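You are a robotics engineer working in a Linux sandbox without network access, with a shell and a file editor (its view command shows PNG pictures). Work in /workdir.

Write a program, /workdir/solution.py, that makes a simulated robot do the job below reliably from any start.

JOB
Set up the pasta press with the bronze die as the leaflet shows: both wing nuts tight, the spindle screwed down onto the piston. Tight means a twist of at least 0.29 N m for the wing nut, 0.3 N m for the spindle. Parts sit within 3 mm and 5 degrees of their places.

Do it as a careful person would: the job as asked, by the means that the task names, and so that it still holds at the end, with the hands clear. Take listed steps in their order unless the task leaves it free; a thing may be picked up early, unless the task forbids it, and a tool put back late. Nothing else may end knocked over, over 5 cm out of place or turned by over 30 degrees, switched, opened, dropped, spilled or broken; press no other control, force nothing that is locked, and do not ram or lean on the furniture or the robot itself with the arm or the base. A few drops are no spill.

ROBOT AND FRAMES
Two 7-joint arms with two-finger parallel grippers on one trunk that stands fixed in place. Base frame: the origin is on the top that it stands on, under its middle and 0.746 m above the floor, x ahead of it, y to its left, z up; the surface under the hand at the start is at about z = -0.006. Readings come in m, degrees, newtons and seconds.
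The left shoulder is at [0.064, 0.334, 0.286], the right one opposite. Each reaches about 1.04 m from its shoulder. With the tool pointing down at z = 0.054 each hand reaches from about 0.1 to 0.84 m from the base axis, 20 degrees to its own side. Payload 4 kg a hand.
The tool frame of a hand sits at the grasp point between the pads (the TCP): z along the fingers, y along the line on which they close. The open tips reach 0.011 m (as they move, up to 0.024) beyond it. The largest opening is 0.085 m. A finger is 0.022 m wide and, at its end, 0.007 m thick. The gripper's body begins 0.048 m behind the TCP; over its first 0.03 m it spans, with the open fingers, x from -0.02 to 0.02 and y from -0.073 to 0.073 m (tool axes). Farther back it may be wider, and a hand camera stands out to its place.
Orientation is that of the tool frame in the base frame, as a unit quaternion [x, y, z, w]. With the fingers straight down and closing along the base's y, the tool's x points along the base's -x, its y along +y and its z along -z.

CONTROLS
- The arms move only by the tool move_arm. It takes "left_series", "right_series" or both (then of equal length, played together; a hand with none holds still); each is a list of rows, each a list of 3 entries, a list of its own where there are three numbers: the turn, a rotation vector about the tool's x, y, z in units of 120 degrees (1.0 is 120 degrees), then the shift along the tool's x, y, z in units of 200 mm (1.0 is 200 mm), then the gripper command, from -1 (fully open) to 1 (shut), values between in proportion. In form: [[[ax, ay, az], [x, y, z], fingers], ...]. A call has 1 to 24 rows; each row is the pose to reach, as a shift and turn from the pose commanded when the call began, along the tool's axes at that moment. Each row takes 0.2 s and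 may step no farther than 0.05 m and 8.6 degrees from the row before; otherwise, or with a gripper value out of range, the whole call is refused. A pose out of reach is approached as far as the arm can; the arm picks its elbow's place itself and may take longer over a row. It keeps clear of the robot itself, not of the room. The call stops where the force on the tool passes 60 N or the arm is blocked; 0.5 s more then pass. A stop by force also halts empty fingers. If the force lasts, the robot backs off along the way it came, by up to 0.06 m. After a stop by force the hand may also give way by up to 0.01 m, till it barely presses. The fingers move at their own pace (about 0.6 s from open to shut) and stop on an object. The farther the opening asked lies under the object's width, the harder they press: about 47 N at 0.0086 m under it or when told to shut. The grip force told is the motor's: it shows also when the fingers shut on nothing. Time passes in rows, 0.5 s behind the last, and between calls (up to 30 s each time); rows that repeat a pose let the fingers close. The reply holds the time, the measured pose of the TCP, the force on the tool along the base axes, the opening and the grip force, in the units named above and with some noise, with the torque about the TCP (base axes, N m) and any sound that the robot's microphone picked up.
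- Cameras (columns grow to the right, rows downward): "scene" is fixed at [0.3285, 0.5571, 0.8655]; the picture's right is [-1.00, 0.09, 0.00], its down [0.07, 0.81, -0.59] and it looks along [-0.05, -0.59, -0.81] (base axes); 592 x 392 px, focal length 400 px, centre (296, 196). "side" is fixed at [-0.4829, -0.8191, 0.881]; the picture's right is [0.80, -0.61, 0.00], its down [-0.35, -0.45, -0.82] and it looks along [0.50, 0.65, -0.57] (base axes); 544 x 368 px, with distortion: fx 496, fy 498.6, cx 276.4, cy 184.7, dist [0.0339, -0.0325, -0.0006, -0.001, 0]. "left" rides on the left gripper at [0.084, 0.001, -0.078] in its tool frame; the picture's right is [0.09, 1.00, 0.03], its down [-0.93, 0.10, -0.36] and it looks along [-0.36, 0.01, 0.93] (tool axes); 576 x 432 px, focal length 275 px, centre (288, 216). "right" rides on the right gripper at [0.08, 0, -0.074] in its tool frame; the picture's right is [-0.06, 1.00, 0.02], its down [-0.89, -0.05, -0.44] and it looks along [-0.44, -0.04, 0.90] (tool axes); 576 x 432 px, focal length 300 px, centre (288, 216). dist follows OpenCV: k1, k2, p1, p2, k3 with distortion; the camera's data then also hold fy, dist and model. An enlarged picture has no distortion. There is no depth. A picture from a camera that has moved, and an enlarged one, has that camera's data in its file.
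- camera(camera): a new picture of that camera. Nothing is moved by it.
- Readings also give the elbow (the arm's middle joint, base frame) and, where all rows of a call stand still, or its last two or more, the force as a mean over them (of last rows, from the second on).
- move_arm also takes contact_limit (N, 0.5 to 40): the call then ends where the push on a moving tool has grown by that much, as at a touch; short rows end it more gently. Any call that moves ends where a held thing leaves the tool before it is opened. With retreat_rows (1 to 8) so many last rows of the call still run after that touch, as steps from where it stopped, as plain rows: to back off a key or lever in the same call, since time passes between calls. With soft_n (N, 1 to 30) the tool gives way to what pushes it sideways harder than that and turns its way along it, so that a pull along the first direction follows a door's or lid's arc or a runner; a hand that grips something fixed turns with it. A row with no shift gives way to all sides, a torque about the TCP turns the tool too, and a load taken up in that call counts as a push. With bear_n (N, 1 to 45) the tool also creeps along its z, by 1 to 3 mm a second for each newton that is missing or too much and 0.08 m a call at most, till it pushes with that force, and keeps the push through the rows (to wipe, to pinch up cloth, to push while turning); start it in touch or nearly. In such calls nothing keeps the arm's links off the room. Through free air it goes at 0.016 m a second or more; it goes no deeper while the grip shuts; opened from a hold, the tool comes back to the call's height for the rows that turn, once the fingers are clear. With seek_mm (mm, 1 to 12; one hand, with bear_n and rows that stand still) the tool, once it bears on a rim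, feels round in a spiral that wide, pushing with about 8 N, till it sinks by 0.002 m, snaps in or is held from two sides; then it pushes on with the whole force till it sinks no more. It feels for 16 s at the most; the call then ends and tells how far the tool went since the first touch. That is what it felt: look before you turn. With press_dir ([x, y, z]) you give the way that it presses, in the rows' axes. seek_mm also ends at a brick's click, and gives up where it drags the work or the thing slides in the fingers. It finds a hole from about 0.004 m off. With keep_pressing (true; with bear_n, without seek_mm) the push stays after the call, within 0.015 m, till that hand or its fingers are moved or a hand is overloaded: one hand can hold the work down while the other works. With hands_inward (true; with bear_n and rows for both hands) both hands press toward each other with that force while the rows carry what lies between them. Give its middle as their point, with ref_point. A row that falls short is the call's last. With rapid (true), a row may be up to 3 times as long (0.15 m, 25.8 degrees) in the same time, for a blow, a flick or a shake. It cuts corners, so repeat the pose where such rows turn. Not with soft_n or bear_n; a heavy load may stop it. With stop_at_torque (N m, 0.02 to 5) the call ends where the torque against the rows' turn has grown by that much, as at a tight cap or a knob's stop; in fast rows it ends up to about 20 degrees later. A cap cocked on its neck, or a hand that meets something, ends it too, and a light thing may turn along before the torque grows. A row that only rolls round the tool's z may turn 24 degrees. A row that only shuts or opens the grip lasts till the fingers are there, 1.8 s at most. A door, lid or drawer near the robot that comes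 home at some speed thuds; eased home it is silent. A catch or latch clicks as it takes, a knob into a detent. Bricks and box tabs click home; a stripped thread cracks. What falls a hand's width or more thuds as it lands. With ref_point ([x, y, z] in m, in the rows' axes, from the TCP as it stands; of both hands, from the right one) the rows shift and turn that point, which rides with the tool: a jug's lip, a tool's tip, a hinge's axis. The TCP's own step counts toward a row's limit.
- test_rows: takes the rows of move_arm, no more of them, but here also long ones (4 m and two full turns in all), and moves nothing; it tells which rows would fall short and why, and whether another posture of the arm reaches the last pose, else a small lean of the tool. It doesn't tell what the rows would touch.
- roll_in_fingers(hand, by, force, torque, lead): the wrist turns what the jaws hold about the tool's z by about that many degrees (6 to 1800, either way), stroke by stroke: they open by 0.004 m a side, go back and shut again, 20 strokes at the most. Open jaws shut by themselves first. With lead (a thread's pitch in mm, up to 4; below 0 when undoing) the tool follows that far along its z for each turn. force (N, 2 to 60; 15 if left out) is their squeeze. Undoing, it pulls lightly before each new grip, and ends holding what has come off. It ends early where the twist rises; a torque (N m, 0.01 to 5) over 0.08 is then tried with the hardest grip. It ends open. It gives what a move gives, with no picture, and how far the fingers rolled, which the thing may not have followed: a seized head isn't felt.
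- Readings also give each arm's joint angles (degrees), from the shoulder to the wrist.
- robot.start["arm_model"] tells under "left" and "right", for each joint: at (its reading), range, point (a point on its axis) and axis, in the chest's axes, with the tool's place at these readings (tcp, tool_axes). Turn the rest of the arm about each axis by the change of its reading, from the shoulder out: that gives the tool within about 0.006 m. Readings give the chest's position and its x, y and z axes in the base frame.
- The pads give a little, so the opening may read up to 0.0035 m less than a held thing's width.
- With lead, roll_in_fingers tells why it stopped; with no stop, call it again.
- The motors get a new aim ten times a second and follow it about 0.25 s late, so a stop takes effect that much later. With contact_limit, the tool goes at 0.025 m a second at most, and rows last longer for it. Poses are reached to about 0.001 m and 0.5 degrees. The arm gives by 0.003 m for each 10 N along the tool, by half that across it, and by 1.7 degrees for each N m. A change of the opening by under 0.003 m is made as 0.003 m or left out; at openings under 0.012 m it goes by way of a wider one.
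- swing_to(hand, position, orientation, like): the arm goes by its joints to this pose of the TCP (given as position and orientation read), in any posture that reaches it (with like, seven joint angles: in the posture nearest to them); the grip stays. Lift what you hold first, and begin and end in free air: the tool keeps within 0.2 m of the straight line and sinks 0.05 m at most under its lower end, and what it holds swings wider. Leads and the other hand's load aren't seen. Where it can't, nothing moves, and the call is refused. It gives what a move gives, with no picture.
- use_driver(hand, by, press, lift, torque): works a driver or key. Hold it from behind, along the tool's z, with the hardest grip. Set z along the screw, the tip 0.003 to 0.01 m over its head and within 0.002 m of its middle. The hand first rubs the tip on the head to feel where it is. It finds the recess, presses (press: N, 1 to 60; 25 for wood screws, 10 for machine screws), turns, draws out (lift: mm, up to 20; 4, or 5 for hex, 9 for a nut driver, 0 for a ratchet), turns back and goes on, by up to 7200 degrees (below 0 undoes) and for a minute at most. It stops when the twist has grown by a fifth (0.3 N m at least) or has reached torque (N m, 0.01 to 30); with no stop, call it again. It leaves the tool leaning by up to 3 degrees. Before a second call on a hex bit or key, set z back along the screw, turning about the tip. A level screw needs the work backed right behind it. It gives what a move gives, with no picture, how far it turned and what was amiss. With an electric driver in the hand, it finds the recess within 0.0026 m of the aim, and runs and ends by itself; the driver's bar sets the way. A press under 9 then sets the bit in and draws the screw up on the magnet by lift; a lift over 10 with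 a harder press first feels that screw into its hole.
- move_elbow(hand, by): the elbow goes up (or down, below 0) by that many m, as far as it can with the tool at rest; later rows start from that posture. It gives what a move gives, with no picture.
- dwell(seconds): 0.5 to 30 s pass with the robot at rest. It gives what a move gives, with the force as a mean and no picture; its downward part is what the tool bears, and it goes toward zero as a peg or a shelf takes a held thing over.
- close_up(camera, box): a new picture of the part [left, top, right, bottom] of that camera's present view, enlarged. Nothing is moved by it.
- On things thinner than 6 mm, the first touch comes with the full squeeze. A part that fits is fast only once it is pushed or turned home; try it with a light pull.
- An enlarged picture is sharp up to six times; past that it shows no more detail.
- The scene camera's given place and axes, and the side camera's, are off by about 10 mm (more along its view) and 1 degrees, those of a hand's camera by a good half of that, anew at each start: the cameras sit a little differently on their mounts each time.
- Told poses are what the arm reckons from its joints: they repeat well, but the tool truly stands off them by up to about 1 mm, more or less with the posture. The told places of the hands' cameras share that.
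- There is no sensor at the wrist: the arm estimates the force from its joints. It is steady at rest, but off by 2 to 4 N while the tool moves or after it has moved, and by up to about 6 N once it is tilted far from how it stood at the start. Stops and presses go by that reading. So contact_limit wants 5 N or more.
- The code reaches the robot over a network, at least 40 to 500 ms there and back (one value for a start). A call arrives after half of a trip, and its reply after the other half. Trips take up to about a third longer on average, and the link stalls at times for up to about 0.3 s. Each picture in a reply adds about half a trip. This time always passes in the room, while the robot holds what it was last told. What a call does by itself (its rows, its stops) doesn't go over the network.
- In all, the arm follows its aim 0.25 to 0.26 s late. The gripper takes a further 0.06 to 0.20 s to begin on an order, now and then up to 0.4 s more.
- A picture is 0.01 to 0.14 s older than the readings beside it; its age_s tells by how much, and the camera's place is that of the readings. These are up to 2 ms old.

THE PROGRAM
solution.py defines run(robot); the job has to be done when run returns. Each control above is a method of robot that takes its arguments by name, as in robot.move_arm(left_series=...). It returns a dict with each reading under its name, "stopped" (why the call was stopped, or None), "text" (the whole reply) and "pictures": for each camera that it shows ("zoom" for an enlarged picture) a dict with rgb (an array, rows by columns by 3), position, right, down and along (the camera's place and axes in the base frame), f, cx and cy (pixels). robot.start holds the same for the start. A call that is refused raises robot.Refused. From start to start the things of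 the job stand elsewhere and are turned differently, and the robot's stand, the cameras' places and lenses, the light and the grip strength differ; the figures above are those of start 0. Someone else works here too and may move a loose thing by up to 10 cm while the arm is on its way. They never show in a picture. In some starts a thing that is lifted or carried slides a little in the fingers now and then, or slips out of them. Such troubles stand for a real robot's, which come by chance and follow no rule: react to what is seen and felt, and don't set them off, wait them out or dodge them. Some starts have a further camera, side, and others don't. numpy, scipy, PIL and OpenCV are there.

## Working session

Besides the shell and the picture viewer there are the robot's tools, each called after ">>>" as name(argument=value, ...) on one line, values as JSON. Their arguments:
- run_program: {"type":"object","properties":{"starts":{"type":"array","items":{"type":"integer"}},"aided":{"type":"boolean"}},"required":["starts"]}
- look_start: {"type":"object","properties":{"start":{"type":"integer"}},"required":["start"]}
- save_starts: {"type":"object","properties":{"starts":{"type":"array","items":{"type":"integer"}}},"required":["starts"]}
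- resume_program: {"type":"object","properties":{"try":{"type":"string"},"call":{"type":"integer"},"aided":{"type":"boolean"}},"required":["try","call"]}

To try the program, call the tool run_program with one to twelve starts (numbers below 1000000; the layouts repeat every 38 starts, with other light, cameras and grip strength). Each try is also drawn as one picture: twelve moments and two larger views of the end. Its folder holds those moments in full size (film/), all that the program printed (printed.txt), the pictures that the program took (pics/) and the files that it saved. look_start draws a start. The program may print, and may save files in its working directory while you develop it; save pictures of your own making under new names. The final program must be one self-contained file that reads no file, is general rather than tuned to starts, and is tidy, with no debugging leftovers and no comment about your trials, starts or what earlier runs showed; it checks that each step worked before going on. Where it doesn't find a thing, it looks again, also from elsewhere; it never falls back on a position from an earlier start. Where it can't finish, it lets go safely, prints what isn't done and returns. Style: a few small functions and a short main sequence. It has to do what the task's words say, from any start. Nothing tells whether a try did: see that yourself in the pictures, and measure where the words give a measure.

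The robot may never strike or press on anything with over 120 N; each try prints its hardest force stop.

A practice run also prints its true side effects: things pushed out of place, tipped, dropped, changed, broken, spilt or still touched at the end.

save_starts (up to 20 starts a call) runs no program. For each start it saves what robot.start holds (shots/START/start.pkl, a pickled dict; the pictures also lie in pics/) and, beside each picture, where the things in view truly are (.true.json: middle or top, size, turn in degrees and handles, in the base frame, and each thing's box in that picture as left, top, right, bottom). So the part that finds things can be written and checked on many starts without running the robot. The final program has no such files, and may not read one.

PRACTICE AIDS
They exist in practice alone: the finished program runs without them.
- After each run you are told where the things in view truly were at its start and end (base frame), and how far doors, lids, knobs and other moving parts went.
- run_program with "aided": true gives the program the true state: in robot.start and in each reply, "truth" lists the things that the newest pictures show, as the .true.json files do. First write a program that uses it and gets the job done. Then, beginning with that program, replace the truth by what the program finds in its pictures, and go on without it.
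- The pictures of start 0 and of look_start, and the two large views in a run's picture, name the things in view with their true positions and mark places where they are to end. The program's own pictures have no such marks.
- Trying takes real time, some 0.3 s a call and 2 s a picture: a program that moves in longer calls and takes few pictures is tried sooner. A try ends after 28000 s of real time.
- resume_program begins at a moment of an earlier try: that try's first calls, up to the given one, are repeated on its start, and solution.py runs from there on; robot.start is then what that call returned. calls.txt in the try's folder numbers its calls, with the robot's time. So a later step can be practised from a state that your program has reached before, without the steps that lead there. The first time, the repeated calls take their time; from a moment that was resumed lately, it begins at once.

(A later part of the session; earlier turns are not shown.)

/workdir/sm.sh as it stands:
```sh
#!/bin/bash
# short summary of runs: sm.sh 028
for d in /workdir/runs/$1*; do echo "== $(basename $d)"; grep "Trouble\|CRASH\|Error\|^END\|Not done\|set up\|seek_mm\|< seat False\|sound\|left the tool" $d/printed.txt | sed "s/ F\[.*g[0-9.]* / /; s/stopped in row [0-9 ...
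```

>>> run_program(starts=[0,1,3,4,5,6,7,8,9,10,11,12])

```text
start 0: the program ran to its end; ended at 1877 s after 767 calls; force stops 0; side effects: none; picture: runs/029_start0/film.png
truly, at the start (base frame, m): bronze die middle [0.089, 0.075, 0.001], turned 174.0 degrees; loaded barrel middle [0.406, 0.305, 0.03], turned 147.0 degrees; piston middle [0.391, 0.14, 0.011], turned 81.0 degrees; yoke middle [0.38, -0.106, 0.008], turned -52.0 degrees; wing nut middle [0.248, -0.236, 0.037], turned -178.0 degrees; wing nut middle [0.243, -0.284, 0.037], turned 12.0 degrees; spindle middle [0.173, -0.332, 0.004], turned 64.0 degrees; flour bag middle [0.552, -0.428, 0.093]; leaflet middle [0.588, 0.045, 0.12], turned -100.0 degrees; flour bag middle [0.565, -0.576, 0.093]; parts block middle [0.245, -0.209, 0.014], turned -75.0 degrees; steel ribbon die middle [0.377, 0.222, 0.001], turned -55.0 degrees
truly, at the end (base frame, m): bronze die middle [0.253, 0.061, 0.049], turned 178.0 degrees; loaded barrel middle [0.254, 0.061, 0.084], turned 98.0 degrees; piston middle [0.254, 0.061, 0.114], turned 53.0 degrees; yoke middle [0.253, 0.062, 0.134], turned -96.0 degrees; wing nut middle [0.259, 0.114, 0.142], turned -94.0 degrees; wing nut middle [0.248, 0.008, 0.142], turned -4.0 degrees; spindle middle [0.253, 0.062, 0.175], turned 125.0 degrees; flour bag middle [0.552, -0.428, 0.093]; flour bag middle [0.565, -0.576, 0.093]; parts block middle [0.245, -0.209, 0.014], turned -75.0 degrees

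start 1: the program ran to its end; ended at 1399 s after 664 calls; force stops 0; side effects: none; picture: runs/029_start1/film.png
truly, at the start (base frame, m): bronze die middle [0.419, -0.081, 0.006], turned 151.0 degrees; loaded barrel middle [0.399, 0.246, 0.037], turned -69.0 degrees; piston middle [0.156, -0.075, 0.017], turned -129.0 degrees; yoke middle [0.047, -0.136, 0.014], turned 173.0 degrees; wing nut middle [0.268, -0.397, 0.045], turned 45.0 degrees; wing nut middle [0.267, -0.447, 0.045], turned -50.0 degrees; spindle middle [0.382, -0.299, 0.044], turned -92.0 degrees; leaflet middle [0.601, -0.046, 0.136], turned -101.0 degrees; flour bag middle [0.58, -0.698, 0.104], turned -133.0 degrees; flour bag middle [0.583, -0.535, 0.104], turned -62.0 degrees; steel ribbon die middle [0.338, 0.075, 0.006], turned -90.0 degrees; parts block middle [0.276, -0.362, 0.02], turned -94.0 degrees; almond biscuit bag middle [0.577, -0.957, 0.1], turned -102.0 degrees
truly, at the end (base frame, m): bronze die middle [0.278, -0.071, 0.058], turned 162.0 degrees; loaded barrel middle [0.278, -0.071, 0.095], turned -140.0 degrees; piston middle [0.278, -0.071, 0.127], turned -152.0 degrees; yoke middle [0.279, -0.071, 0.149], turned -96.0 degrees; wing nut middle [0.284, -0.014, 0.157], turned 157.0 degrees; wing nut middle [0.272, -0.128, 0.157], turned 0.0 degrees; spindle middle [0.279, -0.071, 0.192], turned 95.0 degrees; flour bag middle [0.583, -0.535, 0.104], turned -62.0 degrees; flour bag middle [0.58, -0.698, 0.104], turned -133.0 degrees; parts block middle [0.276, -0.362, 0.02], turned -94.0 degrees

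start 3: the program did not end by itself; ended at 180 s after 90 calls; force stops 0; side effects: none; picture: runs/029_start3/film.png
truly, at the start (base frame, m): bronze die middle [0.214, 0.377, 0.0], turned 8.0 degrees; loaded barrel middle [0.344, 0.187, 0.029], turned 168.0 degrees; piston middle [0.43, 0.34, 0.01], turned 29.0 degrees; yoke middle [0.058, -0.134, 0.007], turned 164.0 degrees; wing nut middle [0.34, -0.152, 0.036], turned 151.0 degrees; wing nut middle [0.329, -0.232, 0.036], turned -33.0 degrees; spindle middle [0.319, 0.096, 0.004], turned -130.0 degrees; leaflet middle [0.561, -0.024, 0.133], turned -93.0 degrees; parts block middle [0.343, -0.16, 0.013], turned -92.0 degrees; steel ribbon die middle [0.333, 0.303, 0.0], turned -130.0 degrees
truly, at the end (base frame, m): bronze die middle [0.214, 0.377, 0.0], turned 8.0 degrees; loaded barrel middle [0.344, 0.187, 0.029], turned 168.0 degrees; piston middle [0.43, 0.34, 0.01], turned 29.0 degrees; yoke middle [0.058, -0.134, 0.007], turned 164.0 degrees; wing nut middle [0.34, -0.152, 0.036], turned 151.0 degrees; wing nut middle [0.329, -0.232, 0.036], turned -33.0 degrees; spindle middle [0.319, 0.096, 0.004], turned -130.0 degrees; flour bag middle [0.584, -0.351, 0.098]; flour bag middle [0.551, -0.526, 0.098]; steel ribbon die middle [0.333, 0.303, 0.0], turned -130.0 degrees; parts block middle [0.343, -0.16, 0.013], turned -92.0 degrees
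   find stand 0.38 [236.0 71.0 0.0 yaw 84.0 tilt 0.0] 0.3s
   fit#0 stand p[0, 1, 2, 3, 4, 5, 6, 7, 8] q=0.48 [229.6 72.2 -3.9 yaw 84.2 tilt 0.0] moved [-6.4  1.2 -3.9] s=0.977
   fit#1 stand p[0, 1, 2, 3, 4, 5, 6, 7, 8] q=0.81 [228.7 71.8 -6.9 yaw 87.4 tilt 0.0] moved [-0.9 -0.4 -3. ] s=0.940
   fit#2 stand p[0, 1, 2, 3, 4, 5, 6, 7, 8] q=0.80 [228.7 71.8 -6.9 yaw 87.4 tilt 0.0] moved [ 0. -0.  0.] s=0.940
   fit#3 stand p[9, 10, 11, 12, 13, 14, 15] q=0.83 [228.9 72.2 -6.9 yaw 87.5 tilt 0.0] moved [0.1 0.4 0. ] s=0.940
   fit#4 stand p[9, 10, 11, 12, 13, 14, 15] q=0.83 [228.9 72.2 -6.9 yaw 87.5 tilt 0.0] moved [ 0.   0.  -0.1] s=0.941
   fit#5 stand p[9, 10, 11, 12, 13, 14, 15] q=0.83 [228.9 72.2 -7.0 yaw 87.5 tilt 0.0] moved [ 0.  0. -0.] s=0.941
   find leaflet 0.30 [458.9 -51.8 -7.0 yaw -4.0 tilt 0.0] 23.7s
   find leaflet 0.33 [460.9 -45.8 -7.0 yaw -4.0 tilt 0.0] 11.6s
   find leaflet 0.33 [460.9 -39.8 -7.0 yaw -4.0 tilt 0.0] 13.2s
   find leaflet 0.37 [462.9 -35.8 -7.0 yaw -4.0 tilt 0.0] 13.6s
   find leaflet 0.40 [462.9 -29.8 -7.0 yaw -4.0 tilt 0.0] 6.5s
   find leaflet 0.45 [462.9 -21.8 -7.0 yaw -4.0 tilt 0.0] 3.8s
   find leaflet 0.46 [460.9 -19.8 -7.0 yaw -4.0 tilt 0.0] 7.9s
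   find leaflet 0.36 [460.9 -17.8 -7.0 yaw -4.0 tilt 0.0] 3.9s
   find block 0.90 [342.9 -161.8 -7.0 yaw 88.0 tilt 0.0] 2.9s
   find barrel 0.69 [344.9 186.2 -7.0 yaw 0.0 tilt 0.0] 4.0s
   find yoke 0.55 [56.9 -135.8 -7.0 yaw 164.0 tilt 0.0] 3.9s
   find bronze die 0.87 [212.9 376.2 -7.0 yaw 0.0 tilt 0.0] 1.5s
   find spindle 0.29 [353.7 72.2 0.0 yaw -126.0 tilt 85.5] 16.2s

start 4: the program ran to its end; ended at 1921 s after 859 calls; force stops 0; side effects: none; picture: runs/029_start4/film.png
truly, at the start (base frame, m): bronze die middle [0.395, 0.077, 0.004], turned -78.0 degrees; loaded barrel middle [0.28, 0.335, 0.035], turned -153.0 degrees; piston middle [0.073, 0.199, 0.015], turned -35.0 degrees; yoke middle [0.09, -0.14, 0.012], turned 88.0 degrees; wing nut middle [0.383, -0.196, 0.043], turned 125.0 degrees; wing nut middle [0.385, -0.257, 0.043], turned -23.0 degrees; spindle middle [0.334, -0.081, 0.042], turned -64.0 degrees; steel ribbon die middle [0.394, 0.267, 0.004], turned -120.0 degrees; parts block middle [0.38, -0.186, 0.018], turned -72.0 degrees; leaflet middle [0.593, 0.011, 0.123], turned -88.0 degrees
truly, at the end (base frame, m): bronze die middle [0.281, 0.099, 0.055], turned -97.0 degrees; loaded barrel middle [0.281, 0.1, 0.092], turned 175.0 degrees; piston middle [0.282, 0.1, 0.124], turned 8.0 degrees; yoke middle [0.281, 0.099, 0.145], turned 87.0 degrees; wing nut middle [0.284, 0.155, 0.154], turned -145.0 degrees; wing nut middle [0.278, 0.043, 0.153], turned -138.0 degrees; spindle middle [0.281, 0.099, 0.188], turned 149.0 degrees; flour bag middle [0.613, -0.322, 0.088]; flour bag middle [0.613, -0.461, 0.088]; parts block middle [0.38, -0.186, 0.018], turned -72.0 degrees

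start 5: the program ran to its end; ended at 1333 s after 636 calls; force stops 10, the hardest at 191 N; side effects: press spindle is still touched; press nut1 is still touched; picture: runs/029_start5/film.png
truly, at the start (base frame, m): bronze die middle [0.196, 0.18, 0.007], turned -25.0 degrees; loaded barrel middle [0.53, 0.296, 0.037], turned -63.0 degrees; piston middle [0.377, 0.342, 0.018], turned -166.0 degrees; yoke middle [0.449, 0.013, 0.015], turned 38.0 degrees; wing nut middle [0.406, -0.207, 0.045], turned 176.0 degrees; wing nut middle [0.407, -0.262, 0.045], turned -146.0 degrees; spindle middle [0.206, -0.243, 0.011], turned -175.0 degrees; parts block middle [0.426, -0.192, 0.021], turned -91.0 degrees; steel ribbon die middle [0.408, 0.258, 0.007], turned -43.0 degrees; leaflet middle [0.655, -0.052, 0.125], turned -94.0 degrees
truly, at the end (base frame, m): bronze die middle [0.329, 0.049, 0.057], turned -50.0 degrees; loaded barrel middle [0.329, 0.049, 0.092], turned -99.0 degrees; piston middle [0.329, 0.049, 0.124], turned 151.0 degrees; yoke middle [0.33, 0.048, 0.144], turned 88.0 degrees; wing nut middle [0.331, 0.104, 0.152], turned 76.0 degrees; wing nut middle [0.328, -0.006, 0.152], turned -141.0 degrees; spindle middle [0.221, -0.2, 0.096], turned -35.0 degrees; parts block middle [0.426, -0.192, 0.021], turned -91.0 degrees; leaflet middle [0.655, -0.052, 0.125], turned -94.0 degrees

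start 6: the program ran to its end; ended at 1752 s after 773 calls; force stops 0; side effects: none; picture: runs/029_start6/film.png
truly, at the start (base frame, m): bronze die middle [0.107, 0.144, 0.007], turned -86.0 degrees; loaded barrel middle [0.382, 0.041, 0.039], turned -177.0 degrees; piston middle [0.261, 0.357, 0.018], turned 72.0 degrees; yoke middle [0.159, -0.281, 0.015], turned 111.0 degrees; wing nut middle [0.359, -0.166, 0.046], turned 123.0 degrees; wing nut middle [0.349, -0.213, 0.046], turned 65.0 degrees; spindle middle [0.292, -0.22, 0.046], turned 89.0 degrees; leaflet middle [0.549, 0.167, 0.126], turned -92.0 degrees; parts block middle [0.373, -0.163, 0.021], turned -94.0 degrees; flour bag middle [0.61, -0.335, 0.101]; steel ribbon die middle [0.301, 0.208, 0.007], turned -108.0 degrees
truly, at the end (base frame, m): bronze die middle [0.237, 0.076, 0.059], turned -128.0 degrees; loaded barrel middle [0.237, 0.076, 0.096], turned 140.0 degrees; piston middle [0.237, 0.075, 0.128], turned 9.0 degrees; yoke middle [0.237, 0.075, 0.15], turned -87.0 degrees; wing nut middle [0.235, 0.133, 0.158], turned 156.0 degrees; wing nut middle [0.24, 0.019, 0.158], turned 99.0 degrees; spindle middle [0.237, 0.075, 0.193], turned 166.0 degrees; flour bag middle [0.61, -0.335, 0.101]; flour bag middle [0.622, -0.493, 0.101]; parts block middle [0.373, -0.163, 0.021], turned -94.0 degrees

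start 7: the program ran to its end; ended at 1744 s after 812 calls; force stops 0; side effects: none; picture: runs/029_start7/film.png
truly, at the start (base frame, m): bronze die middle [0.225, 0.227, 0.001], turned -72.0 degrees; loaded barrel middle [0.166, 0.327, 0.03], turned -172.0 degrees; piston middle [0.451, 0.298, 0.011], turned -70.0 degrees; yoke middle [0.152, -0.083, 0.008], turned 9.0 degrees; wing nut middle [0.296, -0.256, 0.037], turned -51.0 degrees; wing nut middle [0.279, -0.302, 0.037], turned -48.0 degrees; spindle middle [0.395, -0.031, 0.004], turned 60.0 degrees; leaflet middle [0.602, 0.032, 0.134], turned -95.0 degrees; steel ribbon die middle [0.393, 0.215, 0.001], turned -39.0 degrees; parts block middle [0.288, -0.252, 0.014], turned -101.0 degrees
truly, at the end (base frame, m): bronze die middle [0.279, 0.05, 0.049], turned -106.0 degrees; loaded barrel middle [0.279, 0.05, 0.083], turned -72.0 degrees; piston middle [0.28, 0.05, 0.113], turned -141.0 degrees; yoke middle [0.279, 0.049, 0.132], turned 84.0 degrees; wing nut middle [0.284, 0.102, 0.14], turned -159.0 degrees; wing nut middle [0.273, -0.003, 0.14], turned -165.0 degrees; spindle middle [0.279, 0.049, 0.173], turned 63.0 degrees; flour bag middle [0.629, -0.361, 0.089]; parts block middle [0.288, -0.252, 0.014], turned -101.0 degrees; flour bag middle [0.603, -0.589, 0.089]

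start 8: the program ran to its end; ended at 1534 s after 718 calls; force stops 0; side effects: none; picture: runs/029_start8/film.png
truly, at the start (base frame, m): bronze die middle [0.146, -0.143, 0.005], turned -54.0 degrees; loaded barrel middle [0.361, 0.17, 0.037], turned -64.0 degrees; piston middle [0.077, 0.179, 0.016], turned -171.0 degrees; yoke middle [0.333, -0.098, 0.013], turned -75.0 degrees; wing nut middle [0.178, -0.332, 0.045], turned 23.0 degrees; wing nut middle [0.185, -0.386, 0.045], turned 141.0 degrees; spindle middle [0.361, 0.054, 0.009], turned -157.0 degrees; flour bag middle [0.571, -0.376, 0.096]; leaflet middle [0.556, 0.107, 0.141], turned -89.0 degrees; steel ribbon die middle [0.278, 0.151, 0.005], turned -107.0 degrees; flour bag middle [0.611, -0.557, 0.096]; parts block middle [0.19, -0.31, 0.02], turned -84.0 degrees
truly, at the end (base frame, m): bronze die middle [0.225, 0.019, 0.058], turned -20.0 degrees; loaded barrel middle [0.225, 0.02, 0.094], turned -108.0 degrees; piston middle [0.225, 0.019, 0.127], turned -162.0 degrees; yoke middle [0.225, 0.02, 0.149], turned -88.0 degrees; wing nut middle [0.223, 0.077, 0.157], turned -175.0 degrees; wing nut middle [0.227, -0.037, 0.157], turned -60.0 degrees; spindle middle [0.225, 0.02, 0.193], turned -87.0 degrees; flour bag middle [0.571, -0.376, 0.096]; flour bag middle [0.611, -0.557, 0.096]; parts block middle [0.19, -0.31, 0.02], turned -84.0 degrees

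start 9: the program ran to its end; ended at 1202 s after 597 calls; force stops 0; side effects: none; picture: runs/029_start9/film.png
truly, at the start (base frame, m): bronze die middle [0.411, 0.272, 0.002], turned -133.0 degrees; loaded barrel middle [0.404, 0.023, 0.031], turned -114.0 degrees; piston middle [0.264, 0.312, 0.012], turned 36.0 degrees; yoke middle [0.164, 0.021, 0.01], turned 40.0 degrees; wing nut middle [0.345, -0.265, 0.038], turned -10.0 degrees; wing nut middle [0.338, -0.305, 0.038], turned -26.0 degrees; spindle middle [0.234, -0.325, 0.006], turned -134.0 degrees; parts block middle [0.372, -0.246, 0.015], turned -103.0 degrees; steel ribbon die middle [0.337, 0.18, 0.002], turned -132.0 degrees; leaflet middle [0.578, 0.075, 0.127], turned -96.0 degrees; flour bag middle [0.604, -0.418, 0.097]
truly, at the end (base frame, m): bronze die middle [0.28, 0.012, 0.05], turned -163.0 degrees; loaded barrel middle [0.28, 0.012, 0.083], turned -129.0 degrees; piston middle [0.279, 0.012, 0.113], turned 28.0 degrees; yoke middle [0.28, 0.012, 0.132], turned 89.0 degrees; wing nut middle [0.28, 0.064, 0.14], turned -126.0 degrees; wing nut middle [0.279, -0.04, 0.14], turned -138.0 degrees; spindle middle [0.234, -0.325, 0.006], turned -134.0 degrees; flour bag middle [0.604, -0.418, 0.097]; parts block middle [0.372, -0.246, 0.015], turned -103.0 degrees; flour bag middle [0.675, -0.587, 0.097]

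start 10: the program ran to its end; ended at 1513 s after 702 calls; force stops 0; side effects: none; picture: runs/029_start10/film.png
truly, at the start (base frame, m): bronze die middle [0.157, 0.087, 0.005], turned -55.0 degrees; loaded barrel middle [0.141, 0.472, 0.035], turned -25.0 degrees; piston middle [0.48, 0.272, 0.015], turned -28.0 degrees; yoke middle [0.149, -0.104, 0.013], turned -75.0 degrees; wing nut middle [0.446, -0.159, 0.042], turned 80.0 degrees; wing nut middle [0.452, -0.234, 0.042], turned 4.0 degrees; spindle middle [0.263, -0.221, 0.009], turned 56.0 degrees; parts block middle [0.431, -0.158, 0.018], turned -80.0 degrees; steel ribbon die middle [0.337, 0.319, 0.005], turned -122.0 degrees; leaflet middle [0.61, -0.01, 0.126], turned -90.0 degrees; flour bag middle [0.679, -0.332, 0.1], turned -84.0 degrees
truly, at the end (base frame, m): bronze die middle [0.283, 0.094, 0.054], turned -66.0 degrees; loaded barrel middle [0.282, 0.094, 0.09], turned 109.0 degrees; piston middle [0.282, 0.094, 0.121], turned -78.0 degrees; yoke middle [0.284, 0.094, 0.141], turned -91.0 degrees; wing nut middle [0.284, 0.148, 0.149], turned -121.0 degrees; wing nut middle [0.282, 0.039, 0.149], turned 12.0 degrees; spindle middle [0.284, 0.094, 0.183], turned -155.0 degrees; flour bag middle [0.605, -0.479, 0.1], turned -39.0 degrees; parts block middle [0.431, -0.158, 0.018], turned -80.0 degrees; flour bag middle [0.679, -0.332, 0.1], turned -84.0 degrees; steel ribbon die middle [0.337, 0.319, 0.005], turned -122.0 degrees

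start 11: the program did not end by itself; ended at 154 s after 88 calls; force stops 0; side effects: none; picture: runs/029_start11/film.png
truly, at the start (base frame, m): bronze die middle [0.197, 0.371, 0.002], turned 83.0 degrees; loaded barrel middle [0.243, 0.051, 0.033], turned -89.0 degrees; piston middle [0.473, 0.292, 0.013], turned 83.0 degrees; yoke middle [0.307, -0.121, 0.01], turned -45.0 degrees; wing nut middle [0.468, -0.199, 0.04], turned -135.0 degrees; wing nut middle [0.5, -0.258, 0.04], turned 46.0 degrees; spindle middle [0.227, -0.254, 0.006], turned -40.0 degrees; steel ribbon die middle [0.426, 0.2, 0.002], turned -51.0 degrees; parts block middle [0.472, -0.212, 0.016], turned -73.0 degrees; leaflet middle [0.644, 0.012, 0.131], turned -95.0 degrees
truly, at the end (base frame, m): bronze die middle [0.197, 0.371, 0.002], turned 83.0 degrees; loaded barrel middle [0.243, 0.051, 0.033], turned -89.0 degrees; piston middle [0.473, 0.292, 0.013], turned 83.0 degrees; yoke middle [0.307, -0.121, 0.01], turned -45.0 degrees; wing nut middle [0.468, -0.199, 0.04], turned -135.0 degrees; wing nut middle [0.5, -0.258, 0.04], turned 46.0 degrees; spindle middle [0.227, -0.254, 0.006], turned -40.0 degrees; flour bag middle [0.652, -0.365, 0.092], turned -79.0 degrees; parts block middle [0.472, -0.212, 0.016], turned -73.0 degrees; flour bag middle [0.679, -0.525, 0.092], turned -58.0 degrees
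   find stand 0.46 [317.0 56.0 0.0 yaw 88.0 tilt 0.0] 0.6s
   fit#0 stand p[0, 1, 2, 3, 4, 5, 6, 7, 8] q=0.78 [321.8 61.8 -5.6 yaw 88.9 tilt 0.0] moved [ 4.8  5.8 -5.6] s=0.996
   fit#1 stand p[0, 1, 2, 3, 4, 5, 6, 7, 8] q=0.78 [321.8 61.8 -5.6 yaw 88.9 tilt 0.0] moved [ 0.  0. -0.] s=0.997
   fit#2 stand p[0, 1, 2, 3, 4, 5, 6, 7, 8] q=0.78 [321.8 61.8 -5.6 yaw 88.9 tilt 0.0] moved [ 0. -0. -0.] s=0.997
   fit#3 stand p[9, 10, 11, 12, 13, 14, 15] q=0.82 [321.4 62.6 -5.8 yaw 89.1 tilt 0.0] moved [-0.4  0.8 -0.2] s=1.001
   fit#4 stand p[9, 10, 11, 12, 13, 14, 15] q=0.82 [321.4 62.6 -5.9 yaw 89.1 tilt 0.0] moved [-0.   0.  -0.1] s=1.002
   fit#5 stand p[9, 10, 11, 12, 13, 14, 15] q=0.82 [321.4 62.6 -5.9 yaw 89.1 tilt 0.0] moved [-0.  0. -0.] s=1.002
   find leaflet 0.25 [545.4 -3.4 -5.9 yaw -4.0 tilt 0.0] 25.7s
   find leaflet 0.29 [547.4 0.6 -5.9 yaw -6.0 tilt 0.0] 13.8s
   find leaflet 0.30 [547.4 6.6 -5.9 yaw -4.0 tilt 0.0] 13.2s
   find leaflet 0.35 [549.4 14.6 -5.9 yaw -6.0 tilt 0.0] 14.7s
   find leaflet 0.37 [549.4 18.6 -5.9 yaw -6.0 tilt 0.0] 5.8s
   find leaflet 0.40 [549.4 20.6 -5.9 yaw -6.0 tilt 0.0] 3.7s
   find leaflet 0.33 [547.4 22.6 -5.9 yaw -6.0 tilt 0.0] 9.3s
   find leaflet 0.30 [547.4 22.6 -5.9 yaw -6.0 tilt 0.0] 4.2s
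   find block 0.85 [471.4 -211.4 -5.9 yaw 108.0 tilt 0.0] 3.8s
   find barrel 0.77 [241.4 50.6 -5.9 yaw 0.0 tilt 0.0] 4.8s
   find yoke 0.69 [305.4 -119.4 -5.9 yaw 136.0 tilt 0.0] 3.3s
   find bronze die 0.96 [197.4 368.6 -5.9 yaw 0.0 tilt 0.0] 1.7s
   find spindle 0.40 [256.6 -221.6 1.5 yaw -42.0 tilt 85.5] 15.7s

start 12: the program ran to its end; ended at 1285 s after 608 calls; force stops 0; side effects: none; picture: runs/029_start12/film.png
truly, at the start (base frame, m): bronze die middle [0.393, -0.128, -0.002], turned 83.0 degrees; loaded barrel middle [0.273, 0.074, 0.027], turned 166.0 degrees; piston middle [0.211, 0.163, 0.009], turned -84.0 degrees; yoke middle [0.105, -0.144, 0.006], turned 62.0 degrees; wing nut middle [0.282, -0.41, 0.034], turned -97.0 degrees; wing nut middle [0.268, -0.481, 0.034], turned -152.0 degrees; spindle middle [0.444, -0.336, 0.002], turned -165.0 degrees; leaflet middle [0.623, -0.094, 0.122], turned -92.0 degrees; steel ribbon die middle [0.354, -0.051, -0.002], turned -40.0 degrees; flour bag middle [0.647, -0.577, 0.089], turned -85.0 degrees; parts block middle [0.26, -0.405, 0.011], turned -78.0 degrees; flour bag middle [0.691, -0.729, 0.089], turned -101.0 degrees
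truly, at the end (base frame, m): bronze die middle [0.287, -0.198, 0.046], turned 120.0 degrees; loaded barrel middle [0.287, -0.198, 0.08], turned 154.0 degrees; piston middle [0.287, -0.197, 0.11], turned -139.0 degrees; yoke middle [0.287, -0.198, 0.129], turned 91.0 degrees; wing nut middle [0.288, -0.25, 0.137], turned -67.0 degrees; wing nut middle [0.286, -0.146, 0.137], turned 41.0 degrees; spindle middle [0.312, 0.158, 0.002], turned -60.0 degrees; flour bag middle [0.647, -0.577, 0.089], turned -85.0 degrees; flour bag middle [0.691, -0.729, 0.089], turned -101.0 degrees; parts block middle [0.26, -0.405, 0.011], turned -78.0 degrees
```

```bash
cd /workdir
free -m; cat /sys/fs/cgroup/memory.max /sys/fs/cgroup/memory.events 2>/dev/null; ./sm.sh 029 | grep -v "seek\|^bronze"; cat v/pl.txt | grep -c .; grep "FAIL\|fly" v/pl.txt | cut -c1-220
```

```text
               total        used        free      shared  buff/cache   available
Mem:            3983         271        3800          13          72        3712
Swap:              0           0           0
== 029_start0
   c138 t276 l {} [405.9 305.1 232.1 yaw -0.3 tilt 180.0] left the tool; the commanded pose is now the  {'heard': 'thud'}
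Trouble: the left arm stopped:  the held thing left the tool; the commanded pose is now the measured one
   c153 t307 l {} [407.4 305.4 107.3 yaw 14.7 tilt 179.8] left the tool; the commanded pose is now the  
Trouble: the left arm stopped:  the held thing left the tool; the commanded pose is now the measured one
   c387 t872 l {} [254.3 -32.4 211.0 yaw 47.5 tilt 179.8] left the tool; the commanded pose is now the {'heard': 'thud'}
Trouble: the left arm stopped:  the held thing left the tool; the commanded pose is now the measured one
The press is set up.
END c767 t1877 r2050
6.58 2.84 0.86 0.55 6.45 2.69 0.85 0.52 -0.12 0.57 0.40 15.72 4.78 1.36 0.80 
== 029_start1
Trouble: the barrel is no longer where it was
   c195 t361 l {} [46.0 -136.3 76.2 yaw -96.8 tilt 179.9] left the tool; the commanded pose is now the  
Trouble: the left arm stopped:  the held thing left the tool; the commanded pose is now the measured one
   c372 t733 r {} [419.2 91.5 149.7 yaw 67.6 tilt 176.1] left the tool; the commanded pose is now the {'heard': 'thud'}
Trouble: the right arm stopped:  the held thing left the tool; the commanded pose is now the measured one
Trouble: the spindle is not seated
The press is set up.
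END c664 t1399 r1640
5.89 2.43 0.62 6.09 2.51 0.58 0.15 0.61 0.16 13.64 3.10 1.45 0.17 
== 029_start10
Trouble: the bronze die is no longer where it was
   c194 t345 l {} [363.2 137.5 189.3 yaw -29.1 tilt 179.1] left the tool; the commanded pose is now the {'heard': 'thud'}
Trouble: the left arm stopped:  the held thing left the tool; the commanded pose is now the measured one
The press is set up.
END c702 t1513 r1725
5.22 2.46 0.75 0.31 5.17 2.36 0.79 0.36 -0.01 0.42 0.28 10.86 4.39 0.98 -0.25 
== 029_start11


== 029_start12
Trouble: the bronze die is no longer where it was
Trouble: the right arm stopped: out of reach
Trouble: the right arm stopped: out of reach
Trouble: the right arm stopped: out of reach
Trouble: the right arm stopped: out of reach
Trouble: the right arm stopped: out of reach
Trouble: the right arm stopped: out of reach
Trouble: the right arm stopped: out of reach
Trouble: the right arm stopped: out of reach
Trouble: the right arm stopped: out of reach
Trouble: the right arm stopped: out of reach
Trouble: the right arm stopped: out of reach
Trouble: the right arm stopped: out of reach
Not done: start the spindle; tighten the spindle
END c608 t1285 r1468
6.11 2.80 0.93 0.61 6.29 2.88 0.95 0.66 0.31 -0.10 0.58 0.22 
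== 029_start3


== 029_start4
Trouble: the right arm stopped: out of reach
   c193 t386 r {} [74.1 199.4 82.7 yaw 29.3 tilt 179.9] left the tool; the commanded pose is now the 
Trouble: the right arm stopped:  the held thing left the tool; the commanded pose is now the measured one
Trouble: the piston is not seated
   c247 t501 l {} [90.3 -141.5 63.1 yaw -91.9 tilt 179.8] left the tool; the commanded pose is now the  
Trouble: the left arm stopped:  the held thing left the tool; the commanded pose is now the measured one
Trouble: the spindle is not on its thread
Trouble: the spindle is not on its thread
Trouble: the spindle is not on its thread
Trouble: the spindle is not on its thread
Trouble: the spindle is not on its thread
Trouble: the spindle is not on its thread
Not done: tighten the spindle
END c859 t1921 r2084
6.65 3.58 1.37 0.12 7.25 3.07 1.30 0.71 0.48 0.09 0.34 0.01 13.25 3.50 2.71 2.33 1.88 
== 029_start5
Trouble: the barrel is no longer where it was
< seat False
< seat False
Trouble: the left arm fell short
Trouble: the left arm stopped:  the force on the tool passed its limit at 93 N (the readings are from after the stop); the commanded pose is now the m
Trouble: the left arm stopped:  the force on the tool passed its limit at 121 N (the readings are from after the stop); the commanded pose is now the 
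Trouble: the left arm stopped:  the force on the tool passed its limit at 123 N (the readings are from after the stop); the commanded pose is now the 
Trouble: the left arm stopped:  the force on the tool passed its limit at 108 N (the readings are from after the stop); the commanded pose is now the 
Trouble: the left arm stopped:  the force on the tool passed its limit at 191 N (the readings are from after the stop); the commanded pose is now the 
Trouble: the left arm stopped:  the force on the tool passed its limit at 123 N (the readings are from after the stop); the commanded pose is now the 
Trouble: the left arm stopped:  the force on the tool passed its limit at 157 N (the readings are from after the stop); the commanded pose is now the 
Trouble: the left arm stopped:  the force on the tool passed its limit at 150 N (the readings are from after the stop); the commanded pose is now the 
Trouble: the left arm stopped:  the arm was blocked (hand on something outside); the commanded pose is now the measured one
Trouble: the left arm stopped:  the force on the tool passed its limit at 130 N (the readings are from after the stop); the commanded pose is now the 
Trouble: the left arm stopped:  the force on the tool passed its limit at 145 N (the readings are from after the stop); the commanded pose is now the 
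Not done: start the spindle; tighten the spindle
END c636 t1333 r1559
7.14 3.34 0.81 0.24 7.24 3.30 0.89 0.43 0.25 0.31 0.37 
== 029_start6
Trouble: the spindle is not on its thread
Trouble: the spindle is not on its thread
Trouble: the spindle is not on its thread
Trouble: the spindle is not on its thread
Trouble: the spindle is not on its thread
Trouble: the spindle is not on its thread
Not done: tighten the spindle
END c773 t1752 r1952
8.19 3.64 1.64 0.56 8.17 3.52 1.53 0.59 -0.06 0.59 0.33 14.02 4.20 0.39 
== 029_start7
   c136 t235 r {} [169.1 324.3 108.3 yaw -41.8 tilt 165.1] left the tool; the commanded pose is now the 
Trouble: the right arm stopped:  the held thing left the tool; the commanded pose is now the measured one
Trouble: the right arm stopped: out of reach
< seat False
Trouble: the spindle is no longer where it was
The press is set up.
END c812 t1744 r2042
5.68 2.69 0.91 0.50 6.00 2.73 0.96 0.36 0.05 0.39 0.06 13.68 4.91 1.61 -0.05 
== 029_start8
The press is set up.
END c718 t1534 r1827
5.78 2.39 0.70 0.43 5.73 2.48 0.58 0.05 0.43 0.20 15.21 4.40 1.07 0.43 
== 029_start9
Trouble: the left arm fell short
Trouble: the left arm fell short
Trouble: the left arm fell short
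Trouble: the left arm fell short
Trouble: the left arm fell short
Trouble: the left arm fell short
Trouble: the left arm fell short
Trouble: the left arm fell short
Trouble: the left arm stopped:  the arm was blocked (hand on the robot's body); the commanded pose is now the measured one
Not done: start the spindle; tighten the spindle
END c597 t1202 r1405
6.67 3.11 1.12 0.42 6.73 3.22 0.92 0.39 0.08 0.50 0.33 
45
1/0 19s br:r0 | ba:l0 | pi:l0 | yo:r0w29 | wi:l0 | wi:FAIL@323,-366 | sp:r30 ->43,3 l0
1/2 25s br:l5 ->45,0 l0 | ba:r0 | pi:l0 | yo:r0w30 | wi:(fly 6 table unreach 0) r0 | wi:r0 | sp:l30 ->24,-23 l0
1/3 27s br:r15 ->42,4 l0 | ba:l0 | pi:l0 | yo:l0w28 | wi:(fly 8 table unreach 0) r0 | wi:l0 | sp:r30 ->41,5 l0
1/6 81s br:r0 | ba:l0 | pi:l5 ->41,5 l0 | yo:l0w45 | wi:r0 | wi:FAIL@239,-103 | sp:r0
1/10 191s br:r0 | ba:l5 ->46,7 l0 | pi:l0 | yo:l0w29 | wi:r0 | wi:FAIL@492,-320 | sp:r30 ->22,-17 l0
1/11 325s br:l15 ->26,29 r0 | ba:l0 | pi:l0 | yo:r0w30 | wi:r0 | wi:FAIL@584,-305 | sp:l0 ->22,-30L r30 ->25,-20 l0
1/14 76s br:r0 | ba:r0 | pi:r0 | yo:l0w28 | wi:r0 | wi:FAIL@174,-382 | sp:l30 ->42,1 l0
1/17 656s br:l0 | ba:r0 | pi:l0 | yo:r15w30 ->28,27 r0w30 | wi:l0 | wi:r15 ->28,27 r0 | sp:FAIL@558,-288
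1/19 61s br:r0 | ba:l0 | pi:r0 (fly 23 stand unreach 3) | yo:l0w29 | wi:l0 | wi:r0 | sp:r30 ->21,-16 l0
2/0 58s br:r0 | ba:l0 | pi:l0 | yo:r0w29 | wi:l0 | wi:FAIL@95,-216 | sp:r40 ->43,3 l0
2/2 35s br:r0 (fly 8 stand unreach 0) | ba:r0 | pi:l0 | yo:l5w30 ->45,0 l0w30 | wi:r0 | wi:(fly 7 table unreach 0) r0 | sp:l30 ->24,-23 l0
2/5 27s br:r0 | ba:l0 | pi:l0 | yo:l0w29 | wi:r0 | wi:FAIL@250,-251 | sp:l40 ->23,-19 l0
2/6 51s br:(fly -6 trunk unreach 0) r0 (fly -5 trunk unreach 0) | ba:l0 | pi:l15 ->41,5 l0 | yo:l0w31 (fly 18 trunk unreach 7) | wi:r0 | wi:r15 ->15,-15 l0 | sp:l0
2/8 43s br:l0 | ba:l0 | pi:r0 | yo:r0w31 | wi:l15 ->37,-19 r0 | wi:FAIL@61,-424 | sp:r30 ->40,-30 r0
2/10 60s br:r0 | ba:l15 ->46,7 l0 | pi:l0 | yo:l0w29 | wi:l0 | wi:FAIL@543,-260 | sp:r30 ->22,-17 l0
2/11 141s br:FAIL@132,393 | ba:l0 | pi:l0 | yo:l0w30 | wi:r0 | wi:FAIL@569,-260 | sp:l0 ->25,-26L l30 ->25,-20 l0
2/12 41s br:r0 | ba:l0 | pi:r0 | yo:l0w41 (fly -4 trunk unreach 0) | wi:r0 | wi:r0 | sp:r30 ->30,15 r0
2/17 38s br:l0 | ba:r0 | pi:l0 | yo:r5w30 ->28,27 r0w30 | wi:l0 (fly 8 yoke unreach 0) | wi:r0 | sp:r30 ->28,27 r0
2/19 25s br:r0 | ba:l0 | pi:l0 | yo:l0w29 | wi:r0 | wi:r0 | sp:(fly 3 barrel unreach 0) l30 ->21,-16 l0
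3/0 38s br:r0 | ba:l0 | pi:l0 | yo:r0w29 | wi:(fly -2 trunk unreach 0) l0 (fly 7 trunk unreach 0) | wi:l0 | sp:r30 ->43,3 l0
3/1 28s br:r0 | ba:l0 | pi:l0 | yo:(fly 5 trunk unreach 0) l0w31 (fly 4 trunk unreach 0) | wi:r15 ->28,27 r0 | wi:r25 ->28,27 r0 | sp:r0
3/6 27s br:r0 | ba:l0 | pi:l0 | yo:l0w31 | wi:r0 | wi:FAIL@288,-165 | sp:r0
3/14 52s br:(fly -5 trunk unreach 0) r0 (fly 6 trunk unreach 0) | ba:r0 | pi:r0 | yo:l0w28 | wi:r0 | wi:FAIL@374,-300 | sp:l30 ->42,1 l0
3/15 30s br:r0 | ba:r0 | pi:l0 | yo:l0w29 | wi:r0 | wi:FAIL@538,-355 | sp:l30 ->28,27 r0
3/17 383s br:l0 | ba:r0 | pi:l0 | yo:r15w30 ->28,27 r0w30 | wi:l0 | wi:r0 | sp:FAIL@571,-341
3/19 88s br:(fly 5 trunk unreach 0) r0 (fly 5 trunk unreach 6) | ba:r5 ->42,-1 r0 | pi:l5 ->42,-1 r0 | yo:l0w29 | wi:r0 | wi:r0 | sp:(fly -4 barrel unreach 0) l30 ->21,-16 l0
```

```bash
cd /workdir && cat > lg.sh <<'E'
#!/bin/bash
# compact log view (runs of fits on the same pictures are folded to the best): lg.sh RUN [extra grep -v pattern]
python3 - /workdir/runs/$1/printed.txt <<'P' | grep -v "find \|stand p\|^  File\|^    [a-z~^ ]\|^< plan\|^> let_go\|^> plan${2:+\\|$2}" | sed "s/stopped in row \([0-9]*\) ([a-z]* hand): the force on the tool changed.*/STOP\1/; s/ s=[01]\.[0-9]*//; s/{'contact_limit': 8}/cl/; s/ yaw / y/g; s/ tilt / t/g; s/{'bear_n': 5, 'stop_at_torque': /b/; s/{'stop_at_torque': /s/; s/stopped in row \([0-9]*\) ([a-z]* hand): the torque grew.*/TORQ\1/" | tr -s ' ' | cut -c1-170
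import sys,re,itertools
def key(l):
    m=re.match(r'\s+fit#\d+ (.*? p\[.*?\]) q=',l); return m[1] if m else object()
for k,g in itertools.groupby(open(sys.argv[1]),key):
    g=list(g); best=g[0]
    if len(g)>1:
        q=lambda l:float(re.search(r'q=([-\d.]+)',l)[1])
        for l in g:
            if q(l)>q(best)+.02: best=l
    print(best,end='')
P
E
./lg.sh 029_start5 | sed -n '/install.*spindle/,$p' | sed -n '/> seat/,$p' | head -36
```

```text
(no output)
```

```bash
cd /workdir && ./lg.sh 029_start5 | wc -l; ./lg.sh 029_start5 | sed -n '/install.*spindle/,$p' | head -40;  ./lg.sh 029_start5 | grep -B12 -A3 "seat False" | head -40
```

```text
299
> install c608 t1257 r1458 spindle
> pick c609 t1257 r1463 spindle[211.9 -286.0 6.8 y-174.0 t85.5] grasp left w15 [0.0 19.1 50.8 y90.0 t125.0]
 fit#629 spindle p[106] q=0.68 [211.3 -288.3 6.1 y-174.9 t84.3] moved [-0.6 -2.4 -0.7]
 fit#644 spindle p[107] q=0.58 [211.0 -287.7 5.2 y-174.9 t83.4] moved [-0.3 0.6 -0.9]
 c615 t1274 l cl [207.1 -237.7 30.4 y-83.1 t147.2] F[-1.4, -0.2, -1.8] T[0.06, -0.22, 0.27] w27.2 g0.0 
 fit#659 spindle p[108] q=0.59 [210.4 -288.3 48.0 y-175.1 t87.3] moved [-0.2 -0.5 -2.4]
> put_down c618 t1277 r1482 [230.0 -190.0 -0.6 y75.0 t0.0]
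 fit#675 spindle p[109] q=0.58 [225.9 -189.0 24.7 y75.3 t5.2] moved [-0.6 0.2 0.8]
Trouble: the left arm fell short
> recover c624 t1289 r1497 
> put_down c624 t1289 r1497 [230.0 -190.0 -0.6 y0.0 t0.0]
 c626 t1302 l {} [236.5 -175.4 93.7 y66.2 t122.9] F[3.4, 7.9, -20.1] T[-1.31, 0.42, 0.34] w15.2 g77.2 stopped in row 24 (left hand): the force on the tool passed its limi
Trouble: the left arm stopped: stopped in row 24 (left hand): the force on the tool passed its limit at 93 N (the readings are from after the stop); the commanded pose is
> recover c626 t1302 r1510 
> put_down c626 t1302 r1510 [230.0 -190.0 -0.6 y0.0 t0.0]
 c627 t1305 l {} [234.9 -181.4 95.7 y63.4 t120.9] F[-1.6, -0.6, -1.8] T[0.17, -0.24, 0.14] w15.2 g77.3 stopped in row 12 (left hand): the force on the tool passed its lim
Trouble: the left arm stopped: stopped in row 12 (left hand): the force on the tool passed its limit at 121 N (the readings are from after the stop); the commanded pose i
> recover c627 t1305 r1514 
> put_down c627 t1305 r1514 [230.0 -190.0 -0.6 y0.0 t0.0]
 c628 t1308 l {} [215.2 -186.5 113.3 y69.2 t114.1] F[2.8, 1.6, -12.9] T[-0.51, 0.21, 0.07] w15.2 g77.3 stopped in row 12 (left hand): the force on the tool passed its lim
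Trouble: the left arm stopped: stopped in row 12 (left hand): the force on the tool passed its limit at 123 N (the readings are from after the stop); the commanded pose i
> recover c628 t1308 r1518 
> put_down c628 t1308 r1518 [230.0 -190.0 -0.6 y0.0 t0.0]
 c629 t1311 l {} [238.7 -176.7 98.7 y62.2 t121.5] F[1.2, 5.4, -13.7] T[-0.68, 0.03, 0.31] w15.2 g77.2 stopped in row 11 (left hand): the force on the tool passed its limi
Trouble: the left arm stopped: stopped in row 11 (left hand): the force on the tool passed its limit at 108 N (the readings are from after the stop); the commanded pose i
> recover c629 t1311 r1523 
> put_down c629 t1311 r1523 [230.0 -190.0 -0.6 y0.0 t0.0]
 c630 t1314 l {} [232.7 -183.6 100.0 y63.9 t119.5] F[0.2, 0.3, -3.2] T[0.05, -0.09, -0.06] w15.2 g77.5 stopped in row 12 (left hand): the force on the tool passed its lim
Trouble: the left arm stopped: stopped in row 12 (left hand): the force on the tool passed its limit at 191 N (the readings are from after the stop); the commanded pose i
> recover c630 t1314 r1528 
> put_down c630 t1314 r1528 [230.0 -190.0 -0.6 y0.0 t0.0]
 c631 t1317 l {} [231.8 -177.9 87.0 y60.6 t123.9] F[4.8, 9.1, -21.3] T[-1.08, 0.26, 0.13] w15.2 g77.7 stopped in row 12 (left hand): the force on the tool passed its limi
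Trouble: the left arm stopped: stopped in row 12 (left hand): the force on the tool passed its limit at 123 N (the readings are from after the stop); the commanded pose i
> recover c631 t1317 r1533 
> put_down c631 t1317 r1533 [230.0 -190.0 -0.6 y0.0 t0.0]
 c632 t1321 l {} [228.5 -184.9 105.3 y65.6 t117.4] F[-3.8, -2.7, -0.9] T[0.3, -0.35, 0.19] w15.2 g77.5 stopped in row 12 (left hand): the force on the tool passed its lim
Trouble: the left arm stopped: stopped in row 12 (left hand): the force on the tool passed its limit at 157 N (the readings are from after the stop); the commanded pose i
> recover c632 t1321 r1539 
> put_down c632 t1321 r1539 [230.0 -190.0 -0.6 y0.0 t0.0]
 c633 t1324 l {} [237.8 -175.3 97.4 y63.7 t121.9] F[0.0, 3.2, -3.2] T[-0.14, -0.23, 0.23] w15.2 g77.8 stopped in row 11 (left hand): the force on the tool passed its limi
 fit#426 wing nut p[78] q=0.91 [406.6 -263.3 33.7 y34.0 t0.0] moved [0.5 0.1 0.4]
 fit#431 wing nut p[79] q=0.90 [406.8 -263.5 34.3 y33.8 t0.0] moved [ 0.2 -0.3 0.6]
 c384 t754 r cl [406.6 -262.4 68.0 y-56.5 t179.6] F[0.2, 0.3, 0.5] T[0.16, -0.09, 0.11] w52.5 g0.0 
 c385 t755 r cl [407.3 -263.1 68.3 y-56.5 t179.6] F[-0.5, 0.7, 0.2] T[0.09, -0.1, 0.07] w52.5 g0.0 
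 fit#436 wing nut p[80] q=0.87 [407.1 -262.7 75.7 y33.5 t0.5] moved [0.4 0.2 0.7]
> seat c389 t758 r957 [328.1 -6.9 149.7 y-91.5 t0.0]
 fit#451 wing nut p[81] q=0.85 [328.5 -6.5 174.7 y-91.0 t0.3] moved [-0.1 0. -0.5]
 fit#466 wing nut p[82] q=0.85 [328.7 -6.5 154.8 y-91.7 t0.4] moved [-0.2 -0.2 0.5]
 c397 t775 r cl [328.2 -6.9 183.8 y177.9 t179.9] F[-0.3, 1.4, -4.4] T[0.04, -0.08, 0.15] w41.3 g74.2 STOP4
 c398 t781 r b0.4} [327.6 -6.6 185.4 y-13.4 t179.4] F[-1.6, -0.9, 5.1] T[0.07, -0.14, 0.19] w41.3 g74.3 
 c399 t784 r b0.4} [327.9 -5.9 185.4 y-84.7 t179.2] F[-0.8, -1.5, 5.4] T[0.17, -0.03, 0.15] w41.3 g73.6 
 c400 t786 r cl [327.7 -6.2 190.9 y-84.7 t179.3] F[-0.1, 0.2, -2.4] T[-0.09, -0.21, 0.06] w41.3 g73.4 
< seat False
> seat c400 t786 r991 [328.1 -6.9 149.7 y-91.5 t0.0]
 fit#482 wing nut p[84] q=0.85 [327.3 -7.4 173.7 y-90.6 t2.7] moved [-1.1 -0.5 -0.7]
 fit#497 wing nut p[85] q=0.85 [328.2 -6.7 154.4 y-91.8 t0.2] moved [-0.4 0.2 0.2]
 c408 t802 r cl [328.4 -6.0 185.2 y176.6 t176.6] F[-0.6, 0.8, 0.4] T[-0.18, -0.1, 0.14] w41.3 g73.5 STOP6
 c409 t808 r b0.4} [328.4 -6.9 185.3 y-11.4 t176.8] F[0.3, -1.6, 6.2] T[0.11, 0.02, 0.04] w41.3 g73.9 
 c410 t810 r b0.4} [328.1 -6.7 185.4 y-81.9 t176.7] F[-0.4, 1.0, 3.9] T[-0.16, -0.13, -0.06] w41.3 g73.9 
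 c411 t812 r cl [327.9 -6.2 190.8 y-82.1 t176.8] F[1.9, 0.0, -2.8] T[0.05, -0.01, -0.12] w41.3 g74.3 
< seat False
> seat c411 t812 r1024 [328.1 -6.9 149.7 y-91.5 t0.0]
 fit#513 wing nut p[87] q=0.86 [326.6 -7.4 174.2 y-91.3 t2.9] moved [-0.9 0.1 0. ]
 fit#528 wing nut p[88] q=0.85 [328.3 -6.9 154.6 y-91.6 t0.2] moved [ 0.3 0.2 -0.2]
```

```bash
cd /workdir && for s in 12 9; do ./lg.sh 029_start$s | sed -n '/install.*spindle/,$p' | head -17; echo; done; for s in 4 7; do ./lg.sh 029_start$s | grep -B7 -A5 "out of reach"; echo; done
```

```text
> install c577 t1222 r1405 spindle
> pick c578 t1222 r1411 spindle[458.4 -374.5 -0.8 y-162.0 t85.5] grasp right w14 [0.0 19.2 48.8 y-90.0 t125.0]
 fit#633 spindle p[107] q=0.77 [454.9 -377.6 -3.2 y-164.5 t84.8] moved [-2.9 -3. -0.4]
 fit#647 spindle p[108] q=0.81 [454.3 -377.3 -3.4 y-164.8 t84.5] moved [-0.6 0.2 -0.2]
 c583 t1238 r cl [444.9 -331.2 20.2 y109.6 t149.4] F[0.9, -1.7, 0.5] T[0.18, 0.12, -0.17] w25.7 g0.0 
 fit#662 spindle p[109] q=0.87 [453.1 -377.5 38.8 y-165.6 t85.9] moved [-1.1 -0.6 1.9]
> put_down c586 t1241 r1430 [300.0 150.0 -7.7 y105.0 t0.0]
Trouble: the right arm stopped: out of reach
> recover c587 t1248 r1436 
> put_down c587 t1248 r1438 [349.6 178.6 -0.8 y-60.0 t85.5]
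 fit#677 spindle p[110] q=0.80 [350.1 178.3 23.1 y-60.0 t84.9] moved [-0.1 0.2 -1. ]
 fit#692 spindle p[111] q=0.80 [350.4 178.8 3.3 y-59.9 t85.1] moved [-0.3 0.4 -0.7]
 c594 t1262 r cl [310.1 155.4 20.5 y-149.5 t150.1] F[2.6, 0.8, 1.3] T[-0.42, 0.32, 0.08] w14.4 g38.1 STOP9
< let_go spindle[350.3 179.3 -2.6 y-59.9 t85.1]
Trouble: the right arm stopped: out of reach
> recover c598 t1273 r1461 
Trouble: the right arm stopped: out of reach

> install c553 t1138 r1341 spindle
> pick c557 t1138 r1357 spindle[265.2 -350.6 1.6 y-132.0 t85.5] grasp left w14 [0.0 19.2 48.8 y-90.0 t125.0]
 fit#554 spindle p[96] q=0.80 [263.7 -353.4 1.3 y-134.3 t85.6] moved [-1.8 -2.9 -3.9]
Trouble: the left arm fell short
> recover c563 t1158 r1369 
Trouble: the left arm fell short
> recover c567 t1162 r1372 
Trouble: the left arm fell short
> recover c571 t1165 r1374 
Trouble: the left arm fell short
> recover c575 t1169 r1376 
Trouble: the left arm fell short
> recover c579 t1172 r1378 
Trouble: the left arm fell short
> recover c583 t1176 r1380 
Trouble: the left arm fell short
> recover c587 t1180 r1382 

> install c123 t229 r343 barrel
> pick c126 t240 r353 barrel[281.2 335.1 -3.2 y0.0 t0.0] grasp right w56 [0.0 0.0 76.4 y75.0 t180.0]
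 fit#87 barrel p[34] q=0.89 [280.8 334.8 -3.3 y-3.8 t0.0] moved [-0.4 -0.3 -0.1]
 fit#92 barrel p[35] q=0.90 [280.7 334.6 -3.3 y-6.9 t0.0] moved [-0.1 -0.2 -0. ]
 c132 t256 r cl [280.6 334.3 72.7 y68.2 t180.0] F[-1.0, 0.6, 2.0] T[-0.13, -0.02, 0.11] w68.0 g0.0 
 fit#97 barrel p[36] q=0.90 [280.7 334.3 36.3 y-11.2 t0.1] moved [-0. 0.1 0.1]
> seat c135 t259 r380 [281.2 99.1 53.2 y-18.0 t0.0]
Trouble: the right arm stopped: out of reach
> recover c136 t264 r388 
> put_down c136 t264 r390 [430.0 20.0 -3.2 y-30.0 t0.0]
 fit#112 barrel p[37] q=0.89 [429.9 19.9 21.2 y-31.0 t0.1] moved [ 0.3 0.2 -0.1]
 fit#127 barrel p[38] q=0.89 [429.4 19.1 1.7 y-29.3 t0.1] moved [-0.1 -0.3 0.2]
 c141 t277 r cl [429.9 19.8 73.1 y50.6 t179.7] F[-0.8, 1.2, -4.9] T[-0.08, 0.05, -0.01] w55.7 g28.3 STOP9

> install c148 t259 r404 barrel
> pick c155 t267 r422 barrel[181.9 339.5 -6.0 y8.2 t0.0] grasp right w53 [0.0 -0.0 73.6 y-30.0 t180.0]
 fit#102 barrel p[38] q=0.83 [182.7 339.7 -6.0 y11.7 t0.0] moved [ 0.8 0.1 -0. ]
 fit#107 barrel p[39] q=0.83 [182.1 339.6 -5.7 y12.2 t0.0] moved [-0.6 -0.1 0.4]
 c162 t290 r cl [182.1 339.9 66.9 y-17.9 t179.8] F[1.7, -0.7, -1.8] T[0.07, 0.14, 0.11] w65.1 g0.0 
 fit#112 barrel p[40] q=0.84 [181.7 339.5 34.2 y11.6 t0.0] moved [-0.1 0.2 0.6]
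> seat c165 t293 r462 [279.0 49.5 46.6 y84.1 t0.0]
Trouble: the right arm stopped: out of reach
> recover c166 t296 r471 
> put_down c166 t296 r474 [250.0 290.0 -6.4 y105.0 t0.0]
 fit#127 barrel p[41] q=0.85 [250.7 289.5 18.8 y106.6 t0.3] moved [-0.3 -0.3 -0.1]
 fit#142 barrel p[42] q=0.85 [250.5 289.3 -1.6 y104.1 t0.3] moved [ 0.5 -0.1 -0.2]
 c172 t309 r cl [249.8 290.2 67.3 y73.9 t179.9] F[1.1, -0.6, -2.3] T[-0.03, 0.13, -0.18] w52.1 g53.4 STOP7
```

```bash
cd /workdir && python3 -c "
import cv2,numpy as np
a=cv2.imread('runs/029_start12/film.png')[600:,:640]; b=cv2.imread('runs/029_start9/film.png')[600:,:640]
cv2.imwrite('v/a.png',np.hstack([a,b]))"
```

```text
(no output)
```

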